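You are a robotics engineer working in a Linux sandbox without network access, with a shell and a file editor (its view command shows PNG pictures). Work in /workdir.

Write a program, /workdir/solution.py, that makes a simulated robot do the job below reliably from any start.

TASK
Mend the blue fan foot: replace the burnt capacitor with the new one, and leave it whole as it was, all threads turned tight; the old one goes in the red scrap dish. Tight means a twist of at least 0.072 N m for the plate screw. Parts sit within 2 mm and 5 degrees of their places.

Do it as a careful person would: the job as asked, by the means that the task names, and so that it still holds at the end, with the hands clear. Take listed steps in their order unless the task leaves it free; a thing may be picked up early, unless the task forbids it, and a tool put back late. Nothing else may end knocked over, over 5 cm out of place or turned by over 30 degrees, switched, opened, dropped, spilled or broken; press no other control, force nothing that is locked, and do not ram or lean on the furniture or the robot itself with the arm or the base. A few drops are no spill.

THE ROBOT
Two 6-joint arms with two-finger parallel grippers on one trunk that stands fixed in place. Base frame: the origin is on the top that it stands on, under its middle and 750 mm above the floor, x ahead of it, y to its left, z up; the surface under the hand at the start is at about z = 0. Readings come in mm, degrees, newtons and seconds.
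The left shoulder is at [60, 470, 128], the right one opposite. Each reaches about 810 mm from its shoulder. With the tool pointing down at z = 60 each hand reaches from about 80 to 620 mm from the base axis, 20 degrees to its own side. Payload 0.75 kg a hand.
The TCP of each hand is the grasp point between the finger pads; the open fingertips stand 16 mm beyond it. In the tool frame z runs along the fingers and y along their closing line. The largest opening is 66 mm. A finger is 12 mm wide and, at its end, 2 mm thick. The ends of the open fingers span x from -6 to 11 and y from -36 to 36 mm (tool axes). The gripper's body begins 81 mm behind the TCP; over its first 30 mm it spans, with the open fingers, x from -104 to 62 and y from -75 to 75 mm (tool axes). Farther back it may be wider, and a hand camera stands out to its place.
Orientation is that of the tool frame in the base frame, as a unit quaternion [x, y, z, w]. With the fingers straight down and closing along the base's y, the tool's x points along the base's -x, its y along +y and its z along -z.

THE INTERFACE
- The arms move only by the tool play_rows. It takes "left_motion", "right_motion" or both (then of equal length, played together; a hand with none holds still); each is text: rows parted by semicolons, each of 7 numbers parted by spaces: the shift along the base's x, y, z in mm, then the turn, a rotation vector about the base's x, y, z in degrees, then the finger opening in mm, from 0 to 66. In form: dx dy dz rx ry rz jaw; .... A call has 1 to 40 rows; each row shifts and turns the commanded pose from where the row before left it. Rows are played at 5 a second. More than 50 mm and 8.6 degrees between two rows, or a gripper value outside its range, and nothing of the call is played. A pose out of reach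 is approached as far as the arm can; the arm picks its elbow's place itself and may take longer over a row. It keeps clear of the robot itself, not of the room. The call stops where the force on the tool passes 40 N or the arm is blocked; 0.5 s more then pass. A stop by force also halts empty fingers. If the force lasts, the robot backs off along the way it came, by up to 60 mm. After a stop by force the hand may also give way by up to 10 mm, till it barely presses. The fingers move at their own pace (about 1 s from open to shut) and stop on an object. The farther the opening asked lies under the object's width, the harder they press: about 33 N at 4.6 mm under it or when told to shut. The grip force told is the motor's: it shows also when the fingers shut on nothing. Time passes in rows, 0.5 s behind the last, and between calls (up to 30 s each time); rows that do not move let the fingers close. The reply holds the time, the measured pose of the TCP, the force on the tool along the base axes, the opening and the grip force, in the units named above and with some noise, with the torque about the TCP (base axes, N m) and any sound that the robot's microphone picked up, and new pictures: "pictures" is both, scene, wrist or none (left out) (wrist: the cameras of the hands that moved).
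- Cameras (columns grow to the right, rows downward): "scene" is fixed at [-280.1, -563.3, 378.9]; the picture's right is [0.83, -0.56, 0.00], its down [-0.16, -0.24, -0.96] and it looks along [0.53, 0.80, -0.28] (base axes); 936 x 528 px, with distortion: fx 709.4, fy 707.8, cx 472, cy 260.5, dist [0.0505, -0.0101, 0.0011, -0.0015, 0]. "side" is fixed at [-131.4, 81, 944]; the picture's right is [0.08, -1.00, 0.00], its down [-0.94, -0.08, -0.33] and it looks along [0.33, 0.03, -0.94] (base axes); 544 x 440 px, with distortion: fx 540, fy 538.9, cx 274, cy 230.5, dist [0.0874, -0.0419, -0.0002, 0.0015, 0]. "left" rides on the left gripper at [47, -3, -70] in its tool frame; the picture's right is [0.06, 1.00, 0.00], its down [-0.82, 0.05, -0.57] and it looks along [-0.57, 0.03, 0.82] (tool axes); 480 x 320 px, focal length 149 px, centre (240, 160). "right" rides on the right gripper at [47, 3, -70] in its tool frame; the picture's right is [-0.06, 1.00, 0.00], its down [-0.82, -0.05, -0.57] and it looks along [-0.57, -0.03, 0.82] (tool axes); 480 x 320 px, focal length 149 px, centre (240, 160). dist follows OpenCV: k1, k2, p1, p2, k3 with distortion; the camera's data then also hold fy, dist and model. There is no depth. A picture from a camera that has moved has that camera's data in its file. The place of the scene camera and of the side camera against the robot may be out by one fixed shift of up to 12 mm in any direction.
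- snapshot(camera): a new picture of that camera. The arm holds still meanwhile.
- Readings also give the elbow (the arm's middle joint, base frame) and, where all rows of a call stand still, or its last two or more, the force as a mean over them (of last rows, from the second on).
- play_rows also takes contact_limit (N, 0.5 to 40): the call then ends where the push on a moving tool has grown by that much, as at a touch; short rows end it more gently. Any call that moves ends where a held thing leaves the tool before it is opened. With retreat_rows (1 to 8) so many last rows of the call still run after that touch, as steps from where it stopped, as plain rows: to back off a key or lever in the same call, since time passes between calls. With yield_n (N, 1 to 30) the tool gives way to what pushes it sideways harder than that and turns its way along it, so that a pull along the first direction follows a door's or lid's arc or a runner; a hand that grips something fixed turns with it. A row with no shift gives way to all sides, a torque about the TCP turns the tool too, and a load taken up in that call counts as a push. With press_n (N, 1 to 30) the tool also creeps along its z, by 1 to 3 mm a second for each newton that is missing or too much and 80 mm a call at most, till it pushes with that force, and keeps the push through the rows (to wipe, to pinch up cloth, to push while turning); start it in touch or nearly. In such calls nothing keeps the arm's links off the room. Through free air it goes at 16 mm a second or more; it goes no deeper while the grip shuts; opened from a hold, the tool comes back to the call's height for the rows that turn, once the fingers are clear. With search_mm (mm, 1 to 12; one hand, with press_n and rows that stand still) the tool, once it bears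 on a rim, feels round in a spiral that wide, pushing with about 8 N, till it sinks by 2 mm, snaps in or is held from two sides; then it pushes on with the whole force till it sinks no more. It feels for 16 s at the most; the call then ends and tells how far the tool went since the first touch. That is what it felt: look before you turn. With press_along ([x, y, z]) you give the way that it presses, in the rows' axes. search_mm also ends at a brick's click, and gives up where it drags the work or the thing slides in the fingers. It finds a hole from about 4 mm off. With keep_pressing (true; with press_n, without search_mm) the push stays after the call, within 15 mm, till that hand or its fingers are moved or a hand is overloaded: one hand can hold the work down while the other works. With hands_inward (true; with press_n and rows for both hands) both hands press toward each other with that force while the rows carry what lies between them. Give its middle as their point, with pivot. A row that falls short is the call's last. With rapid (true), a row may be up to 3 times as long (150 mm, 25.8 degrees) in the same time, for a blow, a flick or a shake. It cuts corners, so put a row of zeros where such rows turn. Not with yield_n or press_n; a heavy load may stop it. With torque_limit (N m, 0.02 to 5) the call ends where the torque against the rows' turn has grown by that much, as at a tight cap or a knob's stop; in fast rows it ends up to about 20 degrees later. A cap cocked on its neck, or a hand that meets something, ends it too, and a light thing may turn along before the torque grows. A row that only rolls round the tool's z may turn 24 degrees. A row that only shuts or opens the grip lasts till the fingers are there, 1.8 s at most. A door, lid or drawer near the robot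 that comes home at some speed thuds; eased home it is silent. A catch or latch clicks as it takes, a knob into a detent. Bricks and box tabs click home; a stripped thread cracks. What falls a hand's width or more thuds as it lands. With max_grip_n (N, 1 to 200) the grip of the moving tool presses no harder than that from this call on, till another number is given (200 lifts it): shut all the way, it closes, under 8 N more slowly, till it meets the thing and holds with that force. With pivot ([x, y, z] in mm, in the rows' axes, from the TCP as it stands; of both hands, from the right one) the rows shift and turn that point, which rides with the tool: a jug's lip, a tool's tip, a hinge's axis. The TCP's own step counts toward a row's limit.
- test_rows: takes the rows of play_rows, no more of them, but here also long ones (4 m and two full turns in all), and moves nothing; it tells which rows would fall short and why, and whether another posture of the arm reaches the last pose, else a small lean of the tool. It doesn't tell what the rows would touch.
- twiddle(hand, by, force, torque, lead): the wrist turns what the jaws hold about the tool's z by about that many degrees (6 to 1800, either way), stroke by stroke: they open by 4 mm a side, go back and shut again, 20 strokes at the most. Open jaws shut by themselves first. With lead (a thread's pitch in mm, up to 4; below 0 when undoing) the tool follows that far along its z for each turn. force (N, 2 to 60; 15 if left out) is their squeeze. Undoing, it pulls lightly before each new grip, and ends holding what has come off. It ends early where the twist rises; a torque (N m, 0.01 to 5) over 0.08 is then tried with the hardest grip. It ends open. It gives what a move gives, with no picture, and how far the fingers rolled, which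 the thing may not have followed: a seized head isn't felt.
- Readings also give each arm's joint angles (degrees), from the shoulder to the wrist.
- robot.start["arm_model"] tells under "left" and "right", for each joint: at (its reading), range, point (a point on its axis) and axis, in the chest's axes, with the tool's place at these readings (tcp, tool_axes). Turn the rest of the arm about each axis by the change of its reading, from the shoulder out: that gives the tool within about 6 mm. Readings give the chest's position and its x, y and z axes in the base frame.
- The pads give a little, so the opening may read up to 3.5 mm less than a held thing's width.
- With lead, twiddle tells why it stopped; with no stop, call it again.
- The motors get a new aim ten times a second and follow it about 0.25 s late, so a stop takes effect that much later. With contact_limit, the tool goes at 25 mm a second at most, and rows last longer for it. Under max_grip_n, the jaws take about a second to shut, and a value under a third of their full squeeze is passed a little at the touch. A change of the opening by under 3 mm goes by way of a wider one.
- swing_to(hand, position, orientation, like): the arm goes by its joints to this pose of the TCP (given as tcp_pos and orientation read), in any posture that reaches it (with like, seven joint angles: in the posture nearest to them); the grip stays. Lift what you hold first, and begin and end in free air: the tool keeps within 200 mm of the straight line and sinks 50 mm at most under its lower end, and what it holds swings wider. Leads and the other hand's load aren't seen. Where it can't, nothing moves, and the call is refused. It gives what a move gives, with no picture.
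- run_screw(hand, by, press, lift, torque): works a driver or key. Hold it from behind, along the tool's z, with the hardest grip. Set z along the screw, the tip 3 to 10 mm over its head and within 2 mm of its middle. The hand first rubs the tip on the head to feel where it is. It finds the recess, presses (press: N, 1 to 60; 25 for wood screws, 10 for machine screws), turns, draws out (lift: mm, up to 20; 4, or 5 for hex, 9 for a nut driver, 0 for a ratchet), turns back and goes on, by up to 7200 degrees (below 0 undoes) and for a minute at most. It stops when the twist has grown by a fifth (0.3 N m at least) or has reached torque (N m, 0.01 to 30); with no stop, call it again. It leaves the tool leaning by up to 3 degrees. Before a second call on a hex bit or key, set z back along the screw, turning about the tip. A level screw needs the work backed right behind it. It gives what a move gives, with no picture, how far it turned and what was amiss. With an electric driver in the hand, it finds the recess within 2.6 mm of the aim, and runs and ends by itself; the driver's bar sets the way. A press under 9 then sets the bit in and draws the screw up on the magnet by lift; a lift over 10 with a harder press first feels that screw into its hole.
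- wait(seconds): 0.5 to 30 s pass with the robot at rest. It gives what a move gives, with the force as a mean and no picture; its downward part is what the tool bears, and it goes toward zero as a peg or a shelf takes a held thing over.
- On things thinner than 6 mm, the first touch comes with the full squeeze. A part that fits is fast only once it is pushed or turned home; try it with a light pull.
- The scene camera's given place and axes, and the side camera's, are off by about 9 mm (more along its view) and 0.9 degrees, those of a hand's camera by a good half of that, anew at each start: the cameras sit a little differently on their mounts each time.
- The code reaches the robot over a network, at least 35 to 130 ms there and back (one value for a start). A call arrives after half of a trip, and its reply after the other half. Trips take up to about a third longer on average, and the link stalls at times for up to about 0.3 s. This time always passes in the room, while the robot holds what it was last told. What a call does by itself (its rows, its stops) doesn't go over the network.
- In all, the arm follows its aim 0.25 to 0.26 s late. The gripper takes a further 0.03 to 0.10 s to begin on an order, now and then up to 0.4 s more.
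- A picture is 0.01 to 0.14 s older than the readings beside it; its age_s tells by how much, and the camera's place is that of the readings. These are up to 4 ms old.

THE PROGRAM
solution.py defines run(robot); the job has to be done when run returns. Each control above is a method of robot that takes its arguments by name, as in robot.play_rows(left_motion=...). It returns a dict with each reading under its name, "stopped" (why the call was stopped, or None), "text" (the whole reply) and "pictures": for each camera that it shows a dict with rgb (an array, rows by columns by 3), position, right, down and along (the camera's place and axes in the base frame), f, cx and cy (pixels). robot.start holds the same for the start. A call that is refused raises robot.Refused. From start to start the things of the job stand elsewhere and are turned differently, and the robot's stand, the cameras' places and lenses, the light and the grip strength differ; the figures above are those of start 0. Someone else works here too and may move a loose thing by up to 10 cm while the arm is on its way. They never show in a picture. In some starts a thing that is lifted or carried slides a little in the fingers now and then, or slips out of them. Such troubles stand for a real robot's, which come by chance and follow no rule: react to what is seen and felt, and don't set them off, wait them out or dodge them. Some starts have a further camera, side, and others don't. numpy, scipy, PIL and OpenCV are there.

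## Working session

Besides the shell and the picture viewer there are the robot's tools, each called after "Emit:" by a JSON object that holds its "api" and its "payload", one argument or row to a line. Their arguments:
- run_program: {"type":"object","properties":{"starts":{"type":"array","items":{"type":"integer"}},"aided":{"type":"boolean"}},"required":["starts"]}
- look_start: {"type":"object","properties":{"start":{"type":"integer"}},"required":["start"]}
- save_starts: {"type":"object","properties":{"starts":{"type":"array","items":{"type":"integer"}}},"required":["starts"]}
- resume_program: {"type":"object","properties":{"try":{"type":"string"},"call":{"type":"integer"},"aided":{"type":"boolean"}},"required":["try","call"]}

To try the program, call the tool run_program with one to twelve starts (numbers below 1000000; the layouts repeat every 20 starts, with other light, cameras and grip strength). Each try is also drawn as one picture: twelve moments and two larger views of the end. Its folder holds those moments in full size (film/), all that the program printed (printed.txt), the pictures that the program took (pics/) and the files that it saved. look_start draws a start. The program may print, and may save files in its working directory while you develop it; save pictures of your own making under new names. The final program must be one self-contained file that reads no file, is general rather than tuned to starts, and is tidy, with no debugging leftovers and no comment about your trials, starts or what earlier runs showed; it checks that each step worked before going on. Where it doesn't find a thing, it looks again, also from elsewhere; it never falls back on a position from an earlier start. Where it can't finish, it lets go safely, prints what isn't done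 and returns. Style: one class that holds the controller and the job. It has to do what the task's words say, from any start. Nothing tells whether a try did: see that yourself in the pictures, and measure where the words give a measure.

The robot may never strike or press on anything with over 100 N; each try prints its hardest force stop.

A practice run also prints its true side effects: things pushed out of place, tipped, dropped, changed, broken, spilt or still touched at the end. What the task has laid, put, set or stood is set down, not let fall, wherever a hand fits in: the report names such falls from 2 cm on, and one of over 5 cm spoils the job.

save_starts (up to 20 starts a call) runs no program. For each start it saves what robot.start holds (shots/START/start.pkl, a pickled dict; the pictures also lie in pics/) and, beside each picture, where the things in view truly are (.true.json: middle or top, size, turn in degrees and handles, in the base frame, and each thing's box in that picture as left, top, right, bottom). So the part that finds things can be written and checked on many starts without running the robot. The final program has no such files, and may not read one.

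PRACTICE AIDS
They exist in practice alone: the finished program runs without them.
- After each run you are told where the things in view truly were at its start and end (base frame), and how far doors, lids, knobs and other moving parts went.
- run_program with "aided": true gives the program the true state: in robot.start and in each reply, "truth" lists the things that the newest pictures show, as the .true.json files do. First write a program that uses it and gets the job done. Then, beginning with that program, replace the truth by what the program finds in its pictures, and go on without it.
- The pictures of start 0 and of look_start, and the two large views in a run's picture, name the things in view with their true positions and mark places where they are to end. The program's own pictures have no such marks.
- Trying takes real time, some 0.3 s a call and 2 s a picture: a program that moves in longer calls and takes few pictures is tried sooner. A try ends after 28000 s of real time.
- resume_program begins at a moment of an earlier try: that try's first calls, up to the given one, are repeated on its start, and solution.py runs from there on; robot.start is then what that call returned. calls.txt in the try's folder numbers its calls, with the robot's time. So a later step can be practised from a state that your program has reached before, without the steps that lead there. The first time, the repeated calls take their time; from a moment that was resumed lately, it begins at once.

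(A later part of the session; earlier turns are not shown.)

Emit:
{"api": "run_program", "payload": {
  "starts": [423,424,425,426,427,428,429,431,434,436],
  "aided": true
}}

```text
start 423: the program crashed; ended at 0 s after 0 calls; force stops 0; side effects: none; picture: runs/050_start423/film.png
truly, at the start (base frame, mm): bottom plate middle [185.0, 30.0, 55.0], turned -90.0 degrees; new capacitor middle [340.0, -65.0, 13.0], turned 160.0 degrees; plate screw middle [130.0, 85.0, 47.0], turned -90.0 degrees; plate screw middle [240.0, 85.0, 47.0], turned -90.0 degrees; plate screw middle [130.0, -25.0, 47.0], turned -90.0 degrees; plate screw middle [240.0, -25.0, 47.0], turned -90.0 degrees; red scrap dish top [137.0, 180.0, 12.0], turned 98.0 degrees; cross screwdriver middle [255.0, -175.0, 112.0], turned 173.0 degrees; blue fan foot middle [185.0, 30.0, 30.0], turned -90.0 degrees; repair tray middle [185.0, 30.0, 42.0], turned -90.0 degrees; fan foot leaflet middle [466.0, 115.0, 133.0], turned -90.0 degrees; red scrap dish middle [137.0, 180.0, 17.0], turned 98.0 degrees
truly, at the end (base frame, mm): bottom plate middle [185.0, 30.0, 55.0], turned -90.0 degrees; new capacitor middle [340.0, -65.0, 13.0], turned 160.0 degrees; plate screw middle [130.0, 85.0, 47.0], turned -90.0 degrees; plate screw middle [240.0, 85.0, 47.0], turned -90.0 degrees; plate screw middle [130.0, -25.0, 47.0], turned -90.0 degrees; plate screw middle [240.0, -25.0, 47.0], turned -90.0 degrees; red scrap dish top [137.0, 180.0, 12.0], turned 98.0 degrees; cross screwdriver middle [255.0, -175.0, 112.0], turned 173.0 degrees; blue fan foot middle [185.0, 30.0, 30.0], turned -90.0 degrees; repair tray middle [185.0, 30.0, 42.0], turned -90.0 degrees; fan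 foot leaflet middle [466.0, 115.0, 133.0], turned -90.0 degrees; red scrap dish middle [137.0, 180.0, 17.0], turned 98.0 degrees
Traceback (most recent call last):
  File "solution.py", line 1515, in run
    try: main(d)
         ~~~~^^^
  File "solution.py", line 1521, in main
    d.attempt('tray',d.draw_tray); d.attempt('right',d.ready_right_hand)
    ~~~~~~~~~^^^^^^^^^^^^^^^^^^^^
  File "solution.py", line 1430, in attempt
    action(*arguments)
    ~~~~~~^^^^^^^^^^^^
  File "solution.py", line 1389, in draw_tray
    self.recover()
    ~~~~~~~~~~~~^^
  File "solution.py", line 1419, in recover
    self.set_jaw(arm, min(arm.opening + 12, 66))
    ~~~~~~~~~~~~^^^^^^^^^^^^^^^^^^^^^^^^^^^^^^^^
  File "solution.py", line 581, in set_jaw
    self.play(arm, [(STILL, jaw)] * 2)
    ~~~~~~~~~^^^^^^^^^^^^^^^^^^^^^^^^^
  File "solution.py", line 428, in play
    stop = self.take(self.robot.play_rows(**{arm.name + "_motion": text}, **options))
                     ~~~~~~~~~~~~~~~~~~~~^^^^^^^^^^^^^^^^^^^^^^^^^^^^^^^^^^^^^^^^^^^
  File "solution.py", line 1478, in call
    if s.job is not None: s.log[-1]['state']=s.job.state()
                                             ~~~~~~~~~~~^^
  File "solution.py", line 1499, in state
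    def state(s): return pickle.dumps({k:v for k,v in s.__dict__.items() if k not in('robot','reply')})
                         ~~~~~~~~~~~~^^^^^^^^^^^^^^^^^^^^^^^^^^^^^^^^^^^^^^^^^^^^^^^^^^^^^^^^^^^^^^^^^^
AttributeError: Can't get local object 'main.<locals>.<lambda>'

During handling of the above exception, another exception occurred:

Traceback (most recent call last):
  File "solution.py", line 1516, in run
    finally: d.save()
             ~~~~~~^^
  File "solution.py", line 1501, in save
    s.robot.log[-1]['state']=s.state(); pickle.dump(s.robot.log,open('log.pkl','wb'))
                             ~~~~~~~^^
  File "solution.py", line 1499, in state
    def state(s): return pickle.dumps({k:v for k,v in s.__dict__.items() if k not in('robot','reply')})
                         ~~~~~~~~~~~~^^^^^^^^^^^^^^^^^^^^^^^^^^^^^^^^^^^^^^^^^^^^^^^^^^^^^^^^^^^^^^^^^^
AttributeError: Can't get local object 'main.<locals>.<lambda>'

start 424: the program crashed; ended at 0 s after 0 calls; force stops 0; side effects: none; picture: runs/050_start424/film.png
truly, at the start (base frame, mm): bottom plate middle [185.0, 30.0, 55.0], turned -90.0 degrees; new capacitor middle [141.0, -118.0, 21.0], turned -107.0 degrees; plate screw middle [130.0, 85.0, 47.0], turned -90.0 degrees; plate screw middle [240.0, 85.0, 47.0], turned -90.0 degrees; plate screw middle [130.0, -25.0, 47.0], turned -90.0 degrees; plate screw middle [240.0, -25.0, 47.0], turned -90.0 degrees; red scrap dish top [255.0, 215.0, 12.0], turned -90.0 degrees; cross screwdriver middle [257.0, -175.0, 112.0], turned 176.0 degrees; fan foot leaflet middle [440.0, 93.0, 133.0], turned -94.0 degrees; blue fan foot middle [185.0, 30.0, 30.0], turned -90.0 degrees; repair tray middle [185.0, 30.0, 42.0], turned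 -90.0 degrees; red scrap dish middle [255.0, 215.0, 17.0], turned -90.0 degrees
truly, at the end (base frame, mm): bottom plate middle [185.0, 30.0, 55.0], turned -90.0 degrees; new capacitor middle [141.0, -118.0, 21.0], turned -107.0 degrees; plate screw middle [130.0, 85.0, 47.0], turned -90.0 degrees; plate screw middle [240.0, 85.0, 47.0], turned -90.0 degrees; plate screw middle [130.0, -25.0, 47.0], turned -90.0 degrees; plate screw middle [240.0, -25.0, 47.0], turned -90.0 degrees; red scrap dish top [255.0, 215.0, 12.0], turned -90.0 degrees; cross screwdriver middle [257.0, -175.0, 112.0], turned 176.0 degrees; fan foot leaflet middle [440.0, 93.0, 133.0], turned -94.0 degrees; blue fan foot middle [185.0, 30.0, 30.0], turned -90.0 degrees; repair tray middle [185.0, 30.0, 42.0], turned -90.0 degrees; red scrap dish middle [255.0, 215.0, 17.0], turned -90.0 degrees
Traceback (most recent call last):
  File "solution.py", line 1515, in run
    try: main(d)
         ~~~~^^^
  File "solution.py", line 1521, in main
    d.attempt('tray',d.draw_tray); d.attempt('right',d.ready_right_hand)
    ~~~~~~~~~^^^^^^^^^^^^^^^^^^^^
  File "solution.py", line 1430, in attempt
    action(*arguments)
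    ~~~~~~^^^^^^^^^^^^
  File "solution.py", line 1389, in draw_tray
    self.recover()
    ~~~~~~~~~~~~^^
  File "solution.py", line 1419, in recover
    self.set_jaw(arm, min(arm.opening + 12, 66))
    ~~~~~~~~~~~~^^^^^^^^^^^^^^^^^^^^^^^^^^^^^^^^
  File "solution.py", line 581, in set_jaw
    self.play(arm, [(STILL, jaw)] * 2)
    ~~~~~~~~~^^^^^^^^^^^^^^^^^^^^^^^^^
  File "solution.py", line 428, in play
    stop = self.take(self.robot.play_rows(**{arm.name + "_motion": text}, **options))
                     ~~~~~~~~~~~~~~~~~~~~^^^^^^^^^^^^^^^^^^^^^^^^^^^^^^^^^^^^^^^^^^^
  File "solution.py", line 1478, in call
    if s.job is not None: s.log[-1]['state']=s.job.state()
                                             ~~~~~~~~~~~^^
  File "solution.py", line 1499, in state
    def state(s): return pickle.dumps({k:v for k,v in s.__dict__.items() if k not in('robot','reply')})
                         ~~~~~~~~~~~~^^^^^^^^^^^^^^^^^^^^^^^^^^^^^^^^^^^^^^^^^^^^^^^^^^^^^^^^^^^^^^^^^^
AttributeError: Can't get local object 'main.<locals>.<lambda>'

During handling of the above exception, another exception occurred:

Traceback (most recent call last):
  File "solution.py", line 1516, in run
    finally: d.save()
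             ~~~~~~^^
  File "solution.py", line 1501, in save
    s.robot.log[-1]['state']=s.state(); pickle.dump(s.robot.log,open('log.pkl','wb'))
                             ~~~~~~~^^
  File "solution.py", line 1499, in state
    def state(s): return pickle.dumps({k:v for k,v in s.__dict__.items() if k not in('robot','reply')})
                         ~~~~~~~~~~~~^^^^^^^^^^^^^^^^^^^^^^^^^^^^^^^^^^^^^^^^^^^^^^^^^^^^^^^^^^^^^^^^^^
AttributeError: Can't get local object 'main.<locals>.<lambda>'

start 425: the program crashed; ended at 0 s after 0 calls; force stops 0; side effects: none; picture: runs/050_start425/film.png
truly, at the start (base frame, mm): bottom plate middle [185.0, 30.0, 55.0], turned -90.0 degrees; new capacitor middle [320.0, -15.0, 13.0], turned -86.0 degrees; plate screw middle [130.0, 85.0, 47.0], turned -90.0 degrees; plate screw middle [240.0, 85.0, 47.0], turned -90.0 degrees; plate screw middle [130.0, -25.0, 47.0], turned -90.0 degrees; plate screw middle [240.0, -25.0, 47.0], turned -90.0 degrees; red scrap dish top [255.0, 215.0, 12.0], turned -90.0 degrees; cross screwdriver middle [257.0, -175.0, 112.0], turned 176.0 degrees; fan foot leaflet middle [459.0, 144.0, 133.0], turned -86.0 degrees; blue fan foot middle [185.0, 30.0, 30.0], turned -90.0 degrees; repair tray middle [185.0, 30.0, 42.0], turned -90.0 degrees; red scrap dish middle [255.0, 215.0, 17.0], turned -90.0 degrees
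truly, at the end (base frame, mm): bottom plate middle [185.0, 30.0, 55.0], turned -90.0 degrees; new capacitor middle [320.0, -15.0, 13.0], turned -86.0 degrees; plate screw middle [130.0, 85.0, 47.0], turned -90.0 degrees; plate screw middle [240.0, 85.0, 47.0], turned -90.0 degrees; plate screw middle [130.0, -25.0, 47.0], turned -90.0 degrees; plate screw middle [240.0, -25.0, 47.0], turned -90.0 degrees; red scrap dish top [255.0, 215.0, 12.0], turned -90.0 degrees; cross screwdriver middle [257.0, -175.0, 112.0], turned 176.0 degrees; fan foot leaflet middle [459.0, 144.0, 133.0], turned -86.0 degrees; blue fan foot middle [185.0, 30.0, 30.0], turned -90.0 degrees; repair tray middle [185.0, 30.0, 42.0], turned -90.0 degrees; red scrap dish middle [255.0, 215.0, 17.0], turned -90.0 degrees
Traceback (most recent call last):
  File "solution.py", line 1515, in run
    try: main(d)
         ~~~~^^^
  File "solution.py", line 1521, in main
    d.attempt('tray',d.draw_tray); d.attempt('right',d.ready_right_hand)
    ~~~~~~~~~^^^^^^^^^^^^^^^^^^^^
  File "solution.py", line 1430, in attempt
    action(*arguments)
    ~~~~~~^^^^^^^^^^^^
  File "solution.py", line 1389, in draw_tray
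    self.recover()
    ~~~~~~~~~~~~^^
  File "solution.py", line 1419, in recover
    self.set_jaw(arm, min(arm.opening + 12, 66))
    ~~~~~~~~~~~~^^^^^^^^^^^^^^^^^^^^^^^^^^^^^^^^
  File "solution.py", line 581, in set_jaw
    self.play(arm, [(STILL, jaw)] * 2)
    ~~~~~~~~~^^^^^^^^^^^^^^^^^^^^^^^^^
  File "solution.py", line 428, in play
    stop = self.take(self.robot.play_rows(**{arm.name + "_motion": text}, **options))
                     ~~~~~~~~~~~~~~~~~~~~^^^^^^^^^^^^^^^^^^^^^^^^^^^^^^^^^^^^^^^^^^^
  File "solution.py", line 1478, in call
    if s.job is not None: s.log[-1]['state']=s.job.state()
                                             ~~~~~~~~~~~^^
  File "solution.py", line 1499, in state
    def state(s): return pickle.dumps({k:v for k,v in s.__dict__.items() if k not in('robot','reply')})
                         ~~~~~~~~~~~~^^^^^^^^^^^^^^^^^^^^^^^^^^^^^^^^^^^^^^^^^^^^^^^^^^^^^^^^^^^^^^^^^^
AttributeError: Can't get local object 'main.<locals>.<lambda>'

During handling of the above exception, another exception occurred:

Traceback (most recent call last):
  File "solution.py", line 1516, in run
    finally: d.save()
             ~~~~~~^^
  File "solution.py", line 1501, in save
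    s.robot.log[-1]['state']=s.state(); pickle.dump(s.robot.log,open('log.pkl','wb'))
                             ~~~~~~~^^
  File "solution.py", line 1499, in state
    def state(s): return pickle.dumps({k:v for k,v in s.__dict__.items() if k not in('robot','reply')})
                         ~~~~~~~~~~~~^^^^^^^^^^^^^^^^^^^^^^^^^^^^^^^^^^^^^^^^^^^^^^^^^^^^^^^^^^^^^^^^^^
AttributeError: Can't get local object 'main.<locals>.<lambda>'

start 426: the program crashed; ended at 0 s after 0 calls; force stops 0; side effects: none; picture: runs/050_start426/film.png
truly, at the start (base frame, mm): bottom plate middle [185.0, 30.0, 55.0], turned -90.0 degrees; new capacitor middle [337.0, 8.0, 13.0], turned 95.0 degrees; plate screw middle [130.0, 85.0, 47.0], turned -90.0 degrees; plate screw middle [240.0, 85.0, 47.0], turned -90.0 degrees; plate screw middle [130.0, -25.0, 47.0], turned -90.0 degrees; plate screw middle [240.0, -25.0, 47.0], turned -90.0 degrees; red scrap dish top [218.0, 185.0, 12.0], turned 9.0 degrees; cross screwdriver middle [257.0, -175.0, 112.0], turned 176.0 degrees; fan foot leaflet middle [470.0, 69.0, 133.0], turned -90.0 degrees; red scrap dish middle [218.0, 185.0, 17.0], turned 9.0 degrees; repair tray middle [185.0, 30.0, 42.0], turned -90.0 degrees; blue fan foot middle [185.0, 30.0, 30.0], turned -90.0 degrees
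truly, at the end (base frame, mm): bottom plate middle [185.0, 30.0, 55.0], turned -90.0 degrees; new capacitor middle [337.0, 8.0, 13.0], turned 95.0 degrees; plate screw middle [130.0, 85.0, 47.0], turned -90.0 degrees; plate screw middle [240.0, 85.0, 47.0], turned -90.0 degrees; plate screw middle [130.0, -25.0, 47.0], turned -90.0 degrees; plate screw middle [240.0, -25.0, 47.0], turned -90.0 degrees; red scrap dish top [218.0, 185.0, 12.0], turned 9.0 degrees; cross screwdriver middle [257.0, -175.0, 112.0], turned 176.0 degrees; fan foot leaflet middle [470.0, 69.0, 133.0], turned -90.0 degrees; red scrap dish middle [218.0, 185.0, 17.0], turned 9.0 degrees; repair tray middle [185.0, 30.0, 42.0], turned -90.0 degrees; blue fan foot middle [185.0, 30.0, 30.0], turned -90.0 degrees
Traceback (most recent call last):
  File "solution.py", line 1515, in run
    try: main(d)
         ~~~~^^^
  File "solution.py", line 1521, in main
    d.attempt('tray',d.draw_tray); d.attempt('right',d.ready_right_hand)
    ~~~~~~~~~^^^^^^^^^^^^^^^^^^^^
  File "solution.py", line 1430, in attempt
    action(*arguments)
    ~~~~~~^^^^^^^^^^^^
  File "solution.py", line 1389, in draw_tray
    self.recover()
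    ~~~~~~~~~~~~^^
  File "solution.py", line 1419, in recover
    self.set_jaw(arm, min(arm.opening + 12, 66))
    ~~~~~~~~~~~~^^^^^^^^^^^^^^^^^^^^^^^^^^^^^^^^
  File "solution.py", line 581, in set_jaw
    self.play(arm, [(STILL, jaw)] * 2)
    ~~~~~~~~~^^^^^^^^^^^^^^^^^^^^^^^^^
  File "solution.py", line 428, in play
    stop = self.take(self.robot.play_rows(**{arm.name + "_motion": text}, **options))
                     ~~~~~~~~~~~~~~~~~~~~^^^^^^^^^^^^^^^^^^^^^^^^^^^^^^^^^^^^^^^^^^^
  File "solution.py", line 1478, in call
    if s.job is not None: s.log[-1]['state']=s.job.state()
                                             ~~~~~~~~~~~^^
  File "solution.py", line 1499, in state
    def state(s): return pickle.dumps({k:v for k,v in s.__dict__.items() if k not in('robot','reply')})
                         ~~~~~~~~~~~~^^^^^^^^^^^^^^^^^^^^^^^^^^^^^^^^^^^^^^^^^^^^^^^^^^^^^^^^^^^^^^^^^^
AttributeError: Can't get local object 'main.<locals>.<lambda>'

During handling of the above exception, another exception occurred:

Traceback (most recent call last):
  File "solution.py", line 1516, in run
    finally: d.save()
             ~~~~~~^^
  File "solution.py", line 1501, in save
    s.robot.log[-1]['state']=s.state(); pickle.dump(s.robot.log,open('log.pkl','wb'))
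                             ~~~~~~~^^
  File "solution.py", line 1499, in state
    def state(s): return pickle.dumps({k:v for k,v in s.__dict__.items() if k not in('robot','reply')})
                         ~~~~~~~~~~~~^^^^^^^^^^^^^^^^^^^^^^^^^^^^^^^^^^^^^^^^^^^^^^^^^^^^^^^^^^^^^^^^^^
AttributeError: Can't get local object 'main.<locals>.<lambda>'

start 427: the program crashed; ended at 0 s after 0 calls; force stops 0; side effects: none; picture: runs/050_start427/film.png
truly, at the start (base frame, mm): bottom plate middle [185.0, 80.0, 55.0], turned -90.0 degrees; new capacitor middle [248.0, -62.0, 21.0], turned -102.0 degrees; plate screw middle [130.0, 135.0, 47.0], turned -90.0 degrees; plate screw middle [240.0, 135.0, 47.0], turned -90.0 degrees; plate screw middle [130.0, 25.0, 47.0], turned -90.0 degrees; plate screw middle [240.0, 25.0, 47.0], turned -90.0 degrees; red scrap dish top [255.0, 265.0, 12.0], turned -90.0 degrees; blue work shorts middle [390.0, -405.0, 29.0], its own corners (two of the hem, then the upper outer ends) [[356.0, -451.0, 2.0], [452.0, -440.0, 1.0], [458.0, -446.0, 35.0], [391.0, -492.0, 1.0]], the middle of its top edge [479.0, -394.0, 55.0], 24% lying open; red scrap dish middle [255.0, 265.0, 17.0], turned -90.0 degrees; fan foot leaflet middle [444.0, 173.0, 133.0], turned -91.0 degrees; cross screwdriver middle [257.0, -125.0, 112.0], turned 176.0 degrees; blue fan foot middle [185.0, 80.0, 30.0], turned -90.0 degrees; repair tray middle [185.0, 80.0, 42.0], turned -90.0 degrees
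truly, at the end (base frame, mm): bottom plate middle [185.0, 80.0, 55.0], turned -90.0 degrees; new capacitor middle [248.0, -62.0, 21.0], turned -102.0 degrees; plate screw middle [130.0, 135.0, 47.0], turned -90.0 degrees; plate screw middle [240.0, 135.0, 47.0], turned -90.0 degrees; plate screw middle [130.0, 25.0, 47.0], turned -90.0 degrees; plate screw middle [240.0, 25.0, 47.0], turned -90.0 degrees; red scrap dish top [255.0, 265.0, 12.0], turned -90.0 degrees; blue work shorts middle [390.0, -405.0, 29.0], its own corners (two of the hem, then the upper outer ends) [[356.0, -451.0, 2.0], [452.0, -440.0, 1.0], [458.0, -446.0, 35.0], [391.0, -492.0, 1.0]], the middle of its top edge [479.0, -394.0, 55.0], 24% lying open; red scrap dish middle [255.0, 265.0, 17.0], turned -90.0 degrees; fan foot leaflet middle [444.0, 173.0, 133.0], turned -91.0 degrees; cross screwdriver middle [257.0, -125.0, 112.0], turned 176.0 degrees; blue fan foot middle [185.0, 80.0, 30.0], turned -90.0 degrees; repair tray middle [185.0, 80.0, 42.0], turned -90.0 degrees
Traceback (most recent call last):
  File "solution.py", line 1515, in run
    try: main(d)
         ~~~~^^^
  File "solution.py", line 1521, in main
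    d.attempt('tray',d.draw_tray); d.attempt('right',d.ready_right_hand)
    ~~~~~~~~~^^^^^^^^^^^^^^^^^^^^
  File "solution.py", line 1430, in attempt
    action(*arguments)
    ~~~~~~^^^^^^^^^^^^
  File "solution.py", line 1389, in draw_tray
    self.recover()
    ~~~~~~~~~~~~^^
  File "solution.py", line 1419, in recover
    self.set_jaw(arm, min(arm.opening + 12, 66))
    ~~~~~~~~~~~~^^^^^^^^^^^^^^^^^^^^^^^^^^^^^^^^
  File "solution.py", line 581, in set_jaw
    self.play(arm, [(STILL, jaw)] * 2)
    ~~~~~~~~~^^^^^^^^^^^^^^^^^^^^^^^^^
  File "solution.py", line 428, in play
    stop = self.take(self.robot.play_rows(**{arm.name + "_motion": text}, **options))
                     ~~~~~~~~~~~~~~~~~~~~^^^^^^^^^^^^^^^^^^^^^^^^^^^^^^^^^^^^^^^^^^^
  File "solution.py", line 1478, in call
    if s.job is not None: s.log[-1]['state']=s.job.state()
                                             ~~~~~~~~~~~^^
  File "solution.py", line 1499, in state
    def state(s): return pickle.dumps({k:v for k,v in s.__dict__.items() if k not in('robot','reply')})
                         ~~~~~~~~~~~~^^^^^^^^^^^^^^^^^^^^^^^^^^^^^^^^^^^^^^^^^^^^^^^^^^^^^^^^^^^^^^^^^^
AttributeError: Can't get local object 'main.<locals>.<lambda>'

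During handling of the above exception, another exception occurred:

Traceback (most recent call last):
  File "solution.py", line 1516, in run
    finally: d.save()
             ~~~~~~^^
  File "solution.py", line 1501, in save
    s.robot.log[-1]['state']=s.state(); pickle.dump(s.robot.log,open('log.pkl','wb'))
                             ~~~~~~~^^
  File "solution.py", line 1499, in state
    def state(s): return pickle.dumps({k:v for k,v in s.__dict__.items() if k not in('robot','reply')})
                         ~~~~~~~~~~~~^^^^^^^^^^^^^^^^^^^^^^^^^^^^^^^^^^^^^^^^^^^^^^^^^^^^^^^^^^^^^^^^^^
AttributeError: Can't get local object 'main.<locals>.<lambda>'

start 428: the program crashed; ended at 0 s after 0 calls; force stops 0; side effects: none; picture: runs/050_start428/film.png
truly, at the start (base frame, mm): bottom plate middle [185.0, 80.0, 55.0], turned -90.0 degrees; new capacitor middle [183.0, -119.0, 21.0], turned 70.0 degrees; plate screw middle [130.0, 135.0, 47.0], turned -90.0 degrees; plate screw middle [240.0, 135.0, 47.0], turned -90.0 degrees; plate screw middle [130.0, 25.0, 47.0], turned -90.0 degrees; plate screw middle [240.0, 25.0, 47.0], turned -90.0 degrees; red scrap dish top [217.0, 218.0, 12.0], turned 5.0 degrees; blue work shorts middle [390.0, -405.0, 29.0], its own corners (two of the hem, then the upper outer ends) [[356.0, -451.0, 2.0], [452.0, -440.0, 1.0], [458.0, -446.0, 35.0], [391.0, -492.0, 1.0]], the middle of its top edge [479.0, -394.0, 55.0], 24% lying open; red scrap dish middle [217.0, 218.0, 17.0], turned 5.0 degrees; fan foot leaflet middle [473.0, 156.0, 133.0], turned -78.0 degrees; cross screwdriver middle [257.0, -125.0, 112.0], turned 176.0 degrees
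truly, at the end (base frame, mm): bottom plate middle [185.0, 80.0, 55.0], turned -90.0 degrees; new capacitor middle [183.0, -119.0, 21.0], turned 70.0 degrees; plate screw middle [130.0, 135.0, 47.0], turned -90.0 degrees; plate screw middle [240.0, 135.0, 47.0], turned -90.0 degrees; plate screw middle [130.0, 25.0, 47.0], turned -90.0 degrees; plate screw middle [240.0, 25.0, 47.0], turned -90.0 degrees; red scrap dish top [217.0, 218.0, 12.0], turned 5.0 degrees; blue work shorts middle [390.0, -405.0, 29.0], its own corners (two of the hem, then the upper outer ends) [[356.0, -451.0, 2.0], [452.0, -440.0, 1.0], [458.0, -446.0, 35.0], [391.0, -492.0, 1.0]], the middle of its top edge [479.0, -394.0, 55.0], 24% lying open; red scrap dish middle [217.0, 218.0, 17.0], turned 5.0 degrees; fan foot leaflet middle [473.0, 156.0, 133.0], turned -78.0 degrees; cross screwdriver middle [257.0, -125.0, 112.0], turned 176.0 degrees
Traceback (most recent call last):
  File "solution.py", line 1515, in run
    try: main(d)
         ~~~~^^^
  File "solution.py", line 1521, in main
    d.attempt('tray',d.draw_tray); d.attempt('right',d.ready_right_hand)
    ~~~~~~~~~^^^^^^^^^^^^^^^^^^^^
  File "solution.py", line 1430, in attempt
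    action(*arguments)
    ~~~~~~^^^^^^^^^^^^
  File "solution.py", line 1389, in draw_tray
    self.recover()
    ~~~~~~~~~~~~^^
  File "solution.py", line 1419, in recover
    self.set_jaw(arm, min(arm.opening + 12, 66))
    ~~~~~~~~~~~~^^^^^^^^^^^^^^^^^^^^^^^^^^^^^^^^
  File "solution.py", line 581, in set_jaw
    self.play(arm, [(STILL, jaw)] * 2)
    ~~~~~~~~~^^^^^^^^^^^^^^^^^^^^^^^^^
  File "solution.py", line 428, in play
    stop = self.take(self.robot.play_rows(**{arm.name + "_motion": text}, **options))
                     ~~~~~~~~~~~~~~~~~~~~^^^^^^^^^^^^^^^^^^^^^^^^^^^^^^^^^^^^^^^^^^^
  File "solution.py", line 1478, in call
    if s.job is not None: s.log[-1]['state']=s.job.state()
                                             ~~~~~~~~~~~^^
  File "solution.py", line 1499, in state
    def state(s): return pickle.dumps({k:v for k,v in s.__dict__.items() if k not in('robot','reply')})
                         ~~~~~~~~~~~~^^^^^^^^^^^^^^^^^^^^^^^^^^^^^^^^^^^^^^^^^^^^^^^^^^^^^^^^^^^^^^^^^^
AttributeError: Can't get local object 'main.<locals>.<lambda>'

During handling of the above exception, another exception occurred:

Traceback (most recent call last):
  File "solution.py", line 1516, in run
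    finally: d.save()
             ~~~~~~^^
  File "solution.py", line 1501, in save
    s.robot.log[-1]['state']=s.state(); pickle.dump(s.robot.log,open('log.pkl','wb'))
                             ~~~~~~~^^
  File "solution.py", line 1499, in state
    def state(s): return pickle.dumps({k:v for k,v in s.__dict__.items() if k not in('robot','reply')})
                         ~~~~~~~~~~~~^^^^^^^^^^^^^^^^^^^^^^^^^^^^^^^^^^^^^^^^^^^^^^^^^^^^^^^^^^^^^^^^^^
AttributeError: Can't get local object 'main.<locals>.<lambda>'

start 429: the program crashed; ended at 0 s after 0 calls; force stops 0; side effects: none; picture: runs/050_start429/film.png
truly, at the start (base frame, mm): bottom plate middle [185.0, 30.0, 55.0], turned -90.0 degrees; new capacitor middle [138.0, -158.0, 21.0], turned -127.0 degrees; plate screw middle [130.0, 85.0, 47.0], turned -90.0 degrees; plate screw middle [240.0, 85.0, 47.0], turned -90.0 degrees; plate screw middle [130.0, -25.0, 47.0], turned -90.0 degrees; plate screw middle [240.0, -25.0, 47.0], turned -90.0 degrees; red scrap dish top [255.0, 215.0, 12.0], turned -90.0 degrees; cross screwdriver middle [257.0, -175.0, 112.0], turned 176.0 degrees; fan foot leaflet middle [452.0, 54.0, 133.0], turned -81.0 degrees; blue fan foot middle [185.0, 30.0, 30.0], turned -90.0 degrees; repair tray middle [185.0, 30.0, 42.0], turned -90.0 degrees; red scrap dish middle [255.0, 215.0, 17.0], turned -90.0 degrees
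truly, at the end (base frame, mm): bottom plate middle [185.0, 30.0, 55.0], turned -90.0 degrees; new capacitor middle [138.0, -158.0, 21.0], turned -127.0 degrees; plate screw middle [130.0, 85.0, 47.0], turned -90.0 degrees; plate screw middle [240.0, 85.0, 47.0], turned -90.0 degrees; plate screw middle [130.0, -25.0, 47.0], turned -90.0 degrees; plate screw middle [240.0, -25.0, 47.0], turned -90.0 degrees; red scrap dish top [255.0, 215.0, 12.0], turned -90.0 degrees; cross screwdriver middle [257.0, -175.0, 112.0], turned 176.0 degrees; fan foot leaflet middle [452.0, 54.0, 133.0], turned -81.0 degrees; blue fan foot middle [185.0, 30.0, 30.0], turned -90.0 degrees; repair tray middle [185.0, 30.0, 42.0], turned -90.0 degrees; red scrap dish middle [255.0, 215.0, 17.0], turned -90.0 degrees
Traceback (most recent call last):
  File "solution.py", line 1515, in run
    try: main(d)
         ~~~~^^^
  File "solution.py", line 1521, in main
    d.attempt('tray',d.draw_tray); d.attempt('right',d.ready_right_hand)
    ~~~~~~~~~^^^^^^^^^^^^^^^^^^^^
  File "solution.py", line 1430, in attempt
    action(*arguments)
    ~~~~~~^^^^^^^^^^^^
  File "solution.py", line 1389, in draw_tray
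    self.recover()
    ~~~~~~~~~~~~^^
  File "solution.py", line 1419, in recover
    self.set_jaw(arm, min(arm.opening + 12, 66))
    ~~~~~~~~~~~~^^^^^^^^^^^^^^^^^^^^^^^^^^^^^^^^
  File "solution.py", line 581, in set_jaw
    self.play(arm, [(STILL, jaw)] * 2)
    ~~~~~~~~~^^^^^^^^^^^^^^^^^^^^^^^^^
  File "solution.py", line 428, in play
    stop = self.take(self.robot.play_rows(**{arm.name + "_motion": text}, **options))
                     ~~~~~~~~~~~~~~~~~~~~^^^^^^^^^^^^^^^^^^^^^^^^^^^^^^^^^^^^^^^^^^^
  File "solution.py", line 1478, in call
    if s.job is not None: s.log[-1]['state']=s.job.state()
                                             ~~~~~~~~~~~^^
  File "solution.py", line 1499, in state
    def state(s): return pickle.dumps({k:v for k,v in s.__dict__.items() if k not in('robot','reply')})
                         ~~~~~~~~~~~~^^^^^^^^^^^^^^^^^^^^^^^^^^^^^^^^^^^^^^^^^^^^^^^^^^^^^^^^^^^^^^^^^^
AttributeError: Can't get local object 'main.<locals>.<lambda>'

During handling of the above exception, another exception occurred:

Traceback (most recent call last):
  File "solution.py", line 1516, in run
    finally: d.save()
             ~~~~~~^^
  File "solution.py", line 1501, in save
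    s.robot.log[-1]['state']=s.state(); pickle.dump(s.robot.log,open('log.pkl','wb'))
                             ~~~~~~~^^
  File "solution.py", line 1499, in state
    def state(s): return pickle.dumps({k:v for k,v in s.__dict__.items() if k not in('robot','reply')})
                         ~~~~~~~~~~~~^^^^^^^^^^^^^^^^^^^^^^^^^^^^^^^^^^^^^^^^^^^^^^^^^^^^^^^^^^^^^^^^^^
AttributeError: Can't get local object 'main.<locals>.<lambda>'

start 431: the program crashed; ended at 0 s after 0 calls; force stops 0; side effects: none; picture: runs/050_start431/film.png
truly, at the start (base frame, mm): bottom plate middle [185.0, 30.0, 55.0], turned -90.0 degrees; new capacitor middle [329.0, 78.0, 13.0], turned 18.0 degrees; plate screw middle [130.0, 85.0, 47.0], turned -90.0 degrees; plate screw middle [240.0, 85.0, 47.0], turned -90.0 degrees; plate screw middle [130.0, -25.0, 47.0], turned -90.0 degrees; plate screw middle [240.0, -25.0, 47.0], turned -90.0 degrees; red scrap dish top [151.0, 176.0, 12.0], turned 24.0 degrees; cross screwdriver middle [257.0, -175.0, 112.0], turned 176.0 degrees; fan foot leaflet middle [472.0, 23.0, 133.0], turned -93.0 degrees; blue fan foot middle [185.0, 30.0, 30.0], turned -90.0 degrees; repair tray middle [185.0, 30.0, 42.0], turned -90.0 degrees; red scrap dish middle [151.0, 176.0, 17.0], turned 24.0 degrees
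truly, at the end (base frame, mm): bottom plate middle [185.0, 30.0, 55.0], turned -90.0 degrees; new capacitor middle [329.0, 78.0, 13.0], turned 18.0 degrees; plate screw middle [130.0, 85.0, 47.0], turned -90.0 degrees; plate screw middle [240.0, 85.0, 47.0], turned -90.0 degrees; plate screw middle [130.0, -25.0, 47.0], turned -90.0 degrees; plate screw middle [240.0, -25.0, 47.0], turned -90.0 degrees; red scrap dish top [151.0, 176.0, 12.0], turned 24.0 degrees; cross screwdriver middle [257.0, -175.0, 112.0], turned 176.0 degrees; fan foot leaflet middle [472.0, 23.0, 133.0], turned -93.0 degrees; blue fan foot middle [185.0, 30.0, 30.0], turned -90.0 degrees; repair tray middle [185.0, 30.0, 42.0], turned -90.0 degrees; red scrap dish middle [151.0, 176.0, 17.0], turned 24.0 degrees
Traceback (most recent call last):
  File "solution.py", line 1515, in run
    try: main(d)
         ~~~~^^^
  File "solution.py", line 1521, in main
    d.attempt('tray',d.draw_tray); d.attempt('right',d.ready_right_hand)
    ~~~~~~~~~^^^^^^^^^^^^^^^^^^^^
  File "solution.py", line 1430, in attempt
    action(*arguments)
    ~~~~~~^^^^^^^^^^^^
  File "solution.py", line 1389, in draw_tray
    self.recover()
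    ~~~~~~~~~~~~^^
  File "solution.py", line 1419, in recover
    self.set_jaw(arm, min(arm.opening + 12, 66))
    ~~~~~~~~~~~~^^^^^^^^^^^^^^^^^^^^^^^^^^^^^^^^
  File "solution.py", line 581, in set_jaw
    self.play(arm, [(STILL, jaw)] * 2)
    ~~~~~~~~~^^^^^^^^^^^^^^^^^^^^^^^^^
  File "solution.py", line 428, in play
    stop = self.take(self.robot.play_rows(**{arm.name + "_motion": text}, **options))
                     ~~~~~~~~~~~~~~~~~~~~^^^^^^^^^^^^^^^^^^^^^^^^^^^^^^^^^^^^^^^^^^^
  File "solution.py", line 1478, in call
    if s.job is not None: s.log[-1]['state']=s.job.state()
                                             ~~~~~~~~~~~^^
  File "solution.py", line 1499, in state
    def state(s): return pickle.dumps({k:v for k,v in s.__dict__.items() if k not in('robot','reply')})
                         ~~~~~~~~~~~~^^^^^^^^^^^^^^^^^^^^^^^^^^^^^^^^^^^^^^^^^^^^^^^^^^^^^^^^^^^^^^^^^^
AttributeError: Can't get local object 'main.<locals>.<lambda>'

During handling of the above exception, another exception occurred:

Traceback (most recent call last):
  File "solution.py", line 1516, in run
    finally: d.save()
             ~~~~~~^^
  File "solution.py", line 1501, in save
    s.robot.log[-1]['state']=s.state(); pickle.dump(s.robot.log,open('log.pkl','wb'))
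                             ~~~~~~~^^
  File "solution.py", line 1499, in state
    def state(s): return pickle.dumps({k:v for k,v in s.__dict__.items() if k not in('robot','reply')})
                         ~~~~~~~~~~~~^^^^^^^^^^^^^^^^^^^^^^^^^^^^^^^^^^^^^^^^^^^^^^^^^^^^^^^^^^^^^^^^^^
AttributeError: Can't get local object 'main.<locals>.<lambda>'

start 434: the program crashed; ended at 0 s after 0 calls; force stops 0; side effects: none; picture: runs/050_start434/film.png
truly, at the start (base frame, mm): bottom plate middle [185.0, 80.0, 55.0], turned -90.0 degrees; new capacitor middle [334.0, 88.0, 13.0], turned -44.0 degrees; plate screw middle [130.0, 135.0, 47.0], turned -90.0 degrees; plate screw middle [240.0, 135.0, 47.0], turned -90.0 degrees; plate screw middle [130.0, 25.0, 47.0], turned -90.0 degrees; plate screw middle [240.0, 25.0, 47.0], turned -90.0 degrees; red scrap dish top [255.0, 265.0, 12.0], turned -90.0 degrees; blue work shorts middle [390.0, -405.0, 29.0], its own corners (two of the hem, then the upper outer ends) [[356.0, -451.0, 2.0], [452.0, -440.0, 1.0], [458.0, -446.0, 35.0], [391.0, -492.0, 1.0]], the middle of its top edge [479.0, -394.0, 55.0], 24% lying open; cross screwdriver middle [257.0, -125.0, 112.0], turned 176.0 degrees; red scrap dish middle [255.0, 265.0, 17.0], turned -90.0 degrees; fan foot leaflet middle [477.0, 118.0, 133.0], turned -90.0 degrees
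truly, at the end (base frame, mm): bottom plate middle [185.0, 80.0, 55.0], turned -90.0 degrees; new capacitor middle [334.0, 88.0, 13.0], turned -44.0 degrees; plate screw middle [130.0, 135.0, 47.0], turned -90.0 degrees; plate screw middle [240.0, 135.0, 47.0], turned -90.0 degrees; plate screw middle [130.0, 25.0, 47.0], turned -90.0 degrees; plate screw middle [240.0, 25.0, 47.0], turned -90.0 degrees; red scrap dish top [255.0, 265.0, 12.0], turned -90.0 degrees; blue work shorts middle [390.0, -405.0, 29.0], its own corners (two of the hem, then the upper outer ends) [[356.0, -451.0, 2.0], [452.0, -440.0, 1.0], [458.0, -446.0, 35.0], [391.0, -492.0, 1.0]], the middle of its top edge [479.0, -394.0, 55.0], 24% lying open; cross screwdriver middle [257.0, -125.0, 112.0], turned 176.0 degrees; red scrap dish middle [255.0, 265.0, 17.0], turned -90.0 degrees; fan foot leaflet middle [477.0, 118.0, 133.0], turned -90.0 degrees
Traceback (most recent call last):
  File "solution.py", line 1515, in run
    try: main(d)
         ~~~~^^^
  File "solution.py", line 1521, in main
    d.attempt('tray',d.draw_tray); d.attempt('right',d.ready_right_hand)
    ~~~~~~~~~^^^^^^^^^^^^^^^^^^^^
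  File "solution.py", line 1430, in attempt
    action(*arguments)
    ~~~~~~^^^^^^^^^^^^
  File "solution.py", line 1389, in draw_tray
    self.recover()
    ~~~~~~~~~~~~^^
  File "solution.py", line 1419, in recover
    self.set_jaw(arm, min(arm.opening + 12, 66))
    ~~~~~~~~~~~~^^^^^^^^^^^^^^^^^^^^^^^^^^^^^^^^
  File "solution.py", line 581, in set_jaw
    self.play(arm, [(STILL, jaw)] * 2)
    ~~~~~~~~~^^^^^^^^^^^^^^^^^^^^^^^^^
  File "solution.py", line 428, in play
    stop = self.take(self.robot.play_rows(**{arm.name + "_motion": text}, **options))
                     ~~~~~~~~~~~~~~~~~~~~^^^^^^^^^^^^^^^^^^^^^^^^^^^^^^^^^^^^^^^^^^^
  File "solution.py", line 1478, in call
    if s.job is not None: s.log[-1]['state']=s.job.state()
                                             ~~~~~~~~~~~^^
  File "solution.py", line 1499, in state
    def state(s): return pickle.dumps({k:v for k,v in s.__dict__.items() if k not in('robot','reply')})
                         ~~~~~~~~~~~~^^^^^^^^^^^^^^^^^^^^^^^^^^^^^^^^^^^^^^^^^^^^^^^^^^^^^^^^^^^^^^^^^^
AttributeError: Can't get local object 'main.<locals>.<lambda>'

During handling of the above exception, another exception occurred:

Traceback (most recent call last):
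  File "solution.py", line 1516, in run
    finally: d.save()
             ~~~~~~^^
  File "solution.py", line 1501, in save
    s.robot.log[-1]['state']=s.state(); pickle.dump(s.robot.log,open('log.pkl','wb'))
                             ~~~~~~~^^
  File "solution.py", line 1499, in state
    def state(s): return pickle.dumps({k:v for k,v in s.__dict__.items() if k not in('robot','reply')})
                         ~~~~~~~~~~~~^^^^^^^^^^^^^^^^^^^^^^^^^^^^^^^^^^^^^^^^^^^^^^^^^^^^^^^^^^^^^^^^^^
AttributeError: Can't get local object 'main.<locals>.<lambda>'

start 436: the program crashed; ended at 0 s after 0 calls; force stops 0; side effects: none; picture: runs/050_start436/film.png
truly, at the start (base frame, mm): bottom plate middle [185.0, 30.0, 55.0], turned -90.0 degrees; new capacitor middle [326.0, -61.0, 13.0], turned 153.0 degrees; plate screw middle [130.0, 85.0, 47.0], turned -90.0 degrees; plate screw middle [240.0, 85.0, 47.0], turned -90.0 degrees; plate screw middle [130.0, -25.0, 47.0], turned -90.0 degrees; plate screw middle [240.0, -25.0, 47.0], turned -90.0 degrees; red scrap dish top [144.0, 170.0, 12.0], turned -178.0 degrees; cross screwdriver middle [257.0, -175.0, 112.0], turned 176.0 degrees; fan foot leaflet middle [469.0, 47.0, 133.0], turned -92.0 degrees; blue fan foot middle [185.0, 30.0, 30.0], turned -90.0 degrees; repair tray middle [185.0, 30.0, 42.0], turned -90.0 degrees; red scrap dish middle [144.0, 170.0, 17.0], turned -178.0 degrees
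truly, at the end (base frame, mm): bottom plate middle [185.0, 30.0, 55.0], turned -90.0 degrees; new capacitor middle [326.0, -61.0, 13.0], turned 153.0 degrees; plate screw middle [130.0, 85.0, 47.0], turned -90.0 degrees; plate screw middle [240.0, 85.0, 47.0], turned -90.0 degrees; plate screw middle [130.0, -25.0, 47.0], turned -90.0 degrees; plate screw middle [240.0, -25.0, 47.0], turned -90.0 degrees; red scrap dish top [144.0, 170.0, 12.0], turned -178.0 degrees; cross screwdriver middle [257.0, -175.0, 112.0], turned 176.0 degrees; fan foot leaflet middle [469.0, 47.0, 133.0], turned -92.0 degrees; blue fan foot middle [185.0, 30.0, 30.0], turned -90.0 degrees; repair tray middle [185.0, 30.0, 42.0], turned -90.0 degrees; red scrap dish middle [144.0, 170.0, 17.0], turned -178.0 degrees
Traceback (most recent call last):
  File "solution.py", line 1515, in run
    try: main(d)
         ~~~~^^^
  File "solution.py", line 1521, in main
    d.attempt('tray',d.draw_tray); d.attempt('right',d.ready_right_hand)
    ~~~~~~~~~^^^^^^^^^^^^^^^^^^^^
  File "solution.py", line 1430, in attempt
    action(*arguments)
    ~~~~~~^^^^^^^^^^^^
  File "solution.py", line 1389, in draw_tray
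    self.recover()
    ~~~~~~~~~~~~^^
  File "solution.py", line 1419, in recover
    self.set_jaw(arm, min(arm.opening + 12, 66))
    ~~~~~~~~~~~~^^^^^^^^^^^^^^^^^^^^^^^^^^^^^^^^
  File "solution.py", line 581, in set_jaw
    self.play(arm, [(STILL, jaw)] * 2)
    ~~~~~~~~~^^^^^^^^^^^^^^^^^^^^^^^^^
  File "solution.py", line 428, in play
    stop = self.take(self.robot.play_rows(**{arm.name + "_motion": text}, **options))
                     ~~~~~~~~~~~~~~~~~~~~^^^^^^^^^^^^^^^^^^^^^^^^^^^^^^^^^^^^^^^^^^^
  File "solution.py", line 1478, in call
    if s.job is not None: s.log[-1]['state']=s.job.state()
                                             ~~~~~~~~~~~^^
  File "solution.py", line 1499, in state
    def state(s): return pickle.dumps({k:v for k,v in s.__dict__.items() if k not in('robot','reply')})
                         ~~~~~~~~~~~~^^^^^^^^^^^^^^^^^^^^^^^^^^^^^^^^^^^^^^^^^^^^^^^^^^^^^^^^^^^^^^^^^^
AttributeError: Can't get local object 'main.<locals>.<lambda>'

During handling of the above exception, another exception occurred:

Traceback (most recent call last):
  File "solution.py", line 1516, in run
    finally: d.save()
             ~~~~~~^^
  File "solution.py", line 1501, in save
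    s.robot.log[-1]['state']=s.state(); pickle.dump(s.robot.log,open('log.pkl','wb'))
                             ~~~~~~~^^
  File "solution.py", line 1499, in state
    def state(s): return pickle.dumps({k:v for k,v in s.__dict__.items() if k not in('robot','reply')})
                         ~~~~~~~~~~~~^^^^^^^^^^^^^^^^^^^^^^^^^^^^^^^^^^^^^^^^^^^^^^^^^^^^^^^^^^^^^^^^^^
AttributeError: Can't get local object 'main.<locals>.<lambda>'
```

```bash
cd /workdir && cat e_drop.py && cat mk.sh && wc -l src/* && cat devwrap.py
```

```text
S=int(os.getcwd().split('start')[-1]) if 'start' in os.getcwd() else 0
def main(d):
    rng=np.random.default_rng(S); arm=d.right
    d.feel_plate=lambda a:0
    d.attempt('tray',d.draw_tray); d.attempt('right',d.ready_right_hand)
    def check():
        try: d.check_driver(arm) if arm.load is None else d.put_driver_back()
        except Exception:
            dbg('#%d'%d.robot.n,'FAIL',' < '.join('%s:%d'%(f.name,f.lineno) for f in traceback.extract_tb(__import__('sys').exc_info()[2])[:0:-1]),traceback.format_exc().split('\n')[-2]); d.snap('scene','driver'); raise
    for k in range(2):
        if not d.attempt('take',d.take_driver,arm): break
        screw=SCREWS[rng.integers(4)]; A=upright(screw+[0,0,217],rng.uniform(-30,100)); B=upright((15,-200,240),DRIVER_YAW) if rng.random()<.6 else upright(SCREWS[rng.integers(4)]+[1,0,214],115)
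        if rng.random()<.3: A,B=B,A
        d.travel(arm,nudge(A,rng.uniform(0,.6)*gap(B,A))); arm.load=None
        d.move(arm,B,jaw=45); d.recover(); d.robot.wait(seconds=1); d.snap('scene'); dbg('#%d'%d.robot.n,'DROPPED',d.true('driver','blue fan'),[t['handles'] for t in d.robot.truth if 'driver' in t['name']])
        ok=d.attempt('rescue',check); dbg('#%d'%d.robot.n,'RESCUED',ok,d.true('driver','blue fan')); d.save()
        if not ok: break
#!/bin/bash
# mk.sh [experiment file]: build solution.py
cd /workdir
python3 - <<'PY'
import glob,re
parts=[open(f).read().strip('\n') for f in sorted(glob.glob('src/*.py'))]
t='\n\n'.join(parts[:-1])+'\n\n\n'+parts[-1]+'\n'
open('core.py','w').write(t)
open('clean.py','w').write(''.join(l for l in t.splitlines(True) if 'dbg(' not in l))
PY
if [ -n "$1" ]; then cat core.py devwrap.py $1 > solution.py; else cp clean.py solution.py; fi
python3 -m py_compile solution.py clean.py; date
  322 src/00_head.py
  259 src/10_arm.py
  166 src/20_sight.py
  120 src/30_setup.py
   46 src/40_screws.py
  127 src/50_plate.py
  174 src/60_capacitor.py
  167 src/70_driver.py
   78 src/80_job.py
    3 src/90_tail.py
 1462 total

# ---- development wrapper
import pickle, copy, time, os, traceback
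def dbg(*a):
    with open('dbg.txt','a') as f: print(*a,file=f)
np.set_printoptions(precision=2, suppress=True, linewidth=200, floatmode='fixed')
class Proxy:
    def __init__(s, robot):
        s.r=robot; s.start=robot.start; s.Refused=robot.Refused; s.log=[robot.start]; s.job=None; s.n=0; s.truth=robot.start.get('truth',[])
    def __getattr__(s, name):
        f=getattr(s.r,name)
        def call(**k):
            if s.job is not None: s.log[-1]['state']=s.job.state()
            rep=f(**k); s.n+=1
            rec=dict(rep); rec['call']=(name,k); rec['n']=s.n; s.log.append(rec)
            if rep.get('truth'): s.truth=rep['truth']
            ex=[l for l in rep['text'].split('\n') if not l.startswith(('left_','right_','chest','t:','left joints','right joints','taken','stops so far'))]
            if ex: dbg('  !',s.n,name,ex)
            return rep
        return call
class Dev(FanFootRepair):
    def __init__(s, robot, resume=None):
        p=Proxy(robot); super().__init__(p); p.job=s
        if resume:
            for name,n in resume:
                L=pickle.load(open(f'/workdir/runs/{name}/log.pkl','rb')); r=[r for r in L if r.get('n')==n][0]
                if abs([q['t'] for q in L if 't' in q and q.get('n',0)<=n][-1]-robot.start['t'])<3: break
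            old=pickle.loads(r['state'])
            for k in ('left','right'): getattr(s,k).__dict__.update(old.pop(k).__dict__)
            s.__dict__.update(old); p.n=n; p.log[0]['n']=n
            if r is not L[-1]:
                prev=pickle.loads([q for q in L if q.get('n')==n-1][0]['state'])
                for k in ('left','right'): getattr(s,k).command=prev[k].command; getattr(s,k).jaw=prev[k].jaw
    def state(s): return pickle.dumps({k:v for k,v in s.__dict__.items() if k not in('robot','reply')})
    def save(s):
        s.robot.log[-1]['state']=s.state(); pickle.dump(s.robot.log,open('log.pkl','wb'))
    def show(s,arm,tag=''):
        P=s.pose(arm)
        dbg('#%d'%s.robot.n,tag,'t',s.reply['t'],P[:3,3],Rotation.from_matrix((P@frame(turn=(0,180,0)))[:3,:3]).as_euler('zxy',degrees=True),'F',arm.force,'Mz',arm.moment[2],'o',arm.opening)
    def true(s,*n): return ' | '.join('%s %d %d %d y%d t%d'%(t['name'][:7],*t['centre'],t.get('yaw') or 0,t.get('tilt') or 0) for t in s.robot.truth if any(k in t['name'] for k in n) and 'centre' in t)
    def snap(s,a,*n): s.robot.snapshot(camera=a if isinstance(a,str) else a.name); n and dbg('   ',s.true(*n))
    def look(s,arm,*a,**k):
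        v=super().look(arm,*a,**k); dbg('#%d'%s.robot.n,'look',arm.name,'%.2f'%v.agreed,v.surprise); return v
    def move(s,arm,goal,*a,**k):
        r=super().move(arm,goal,*a,**k)
        with open('moves.txt','a') as f: print('#%d'%s.robot.n,arm.name,goal[:3,3],gap(s.pose(arm),goal),arm.lead[:3],arm.force,file=f)
        return r
def run(robot):
    d=Dev(robot,globals().get('RESUME'))
    try: main(d)
    finally: d.save()
```

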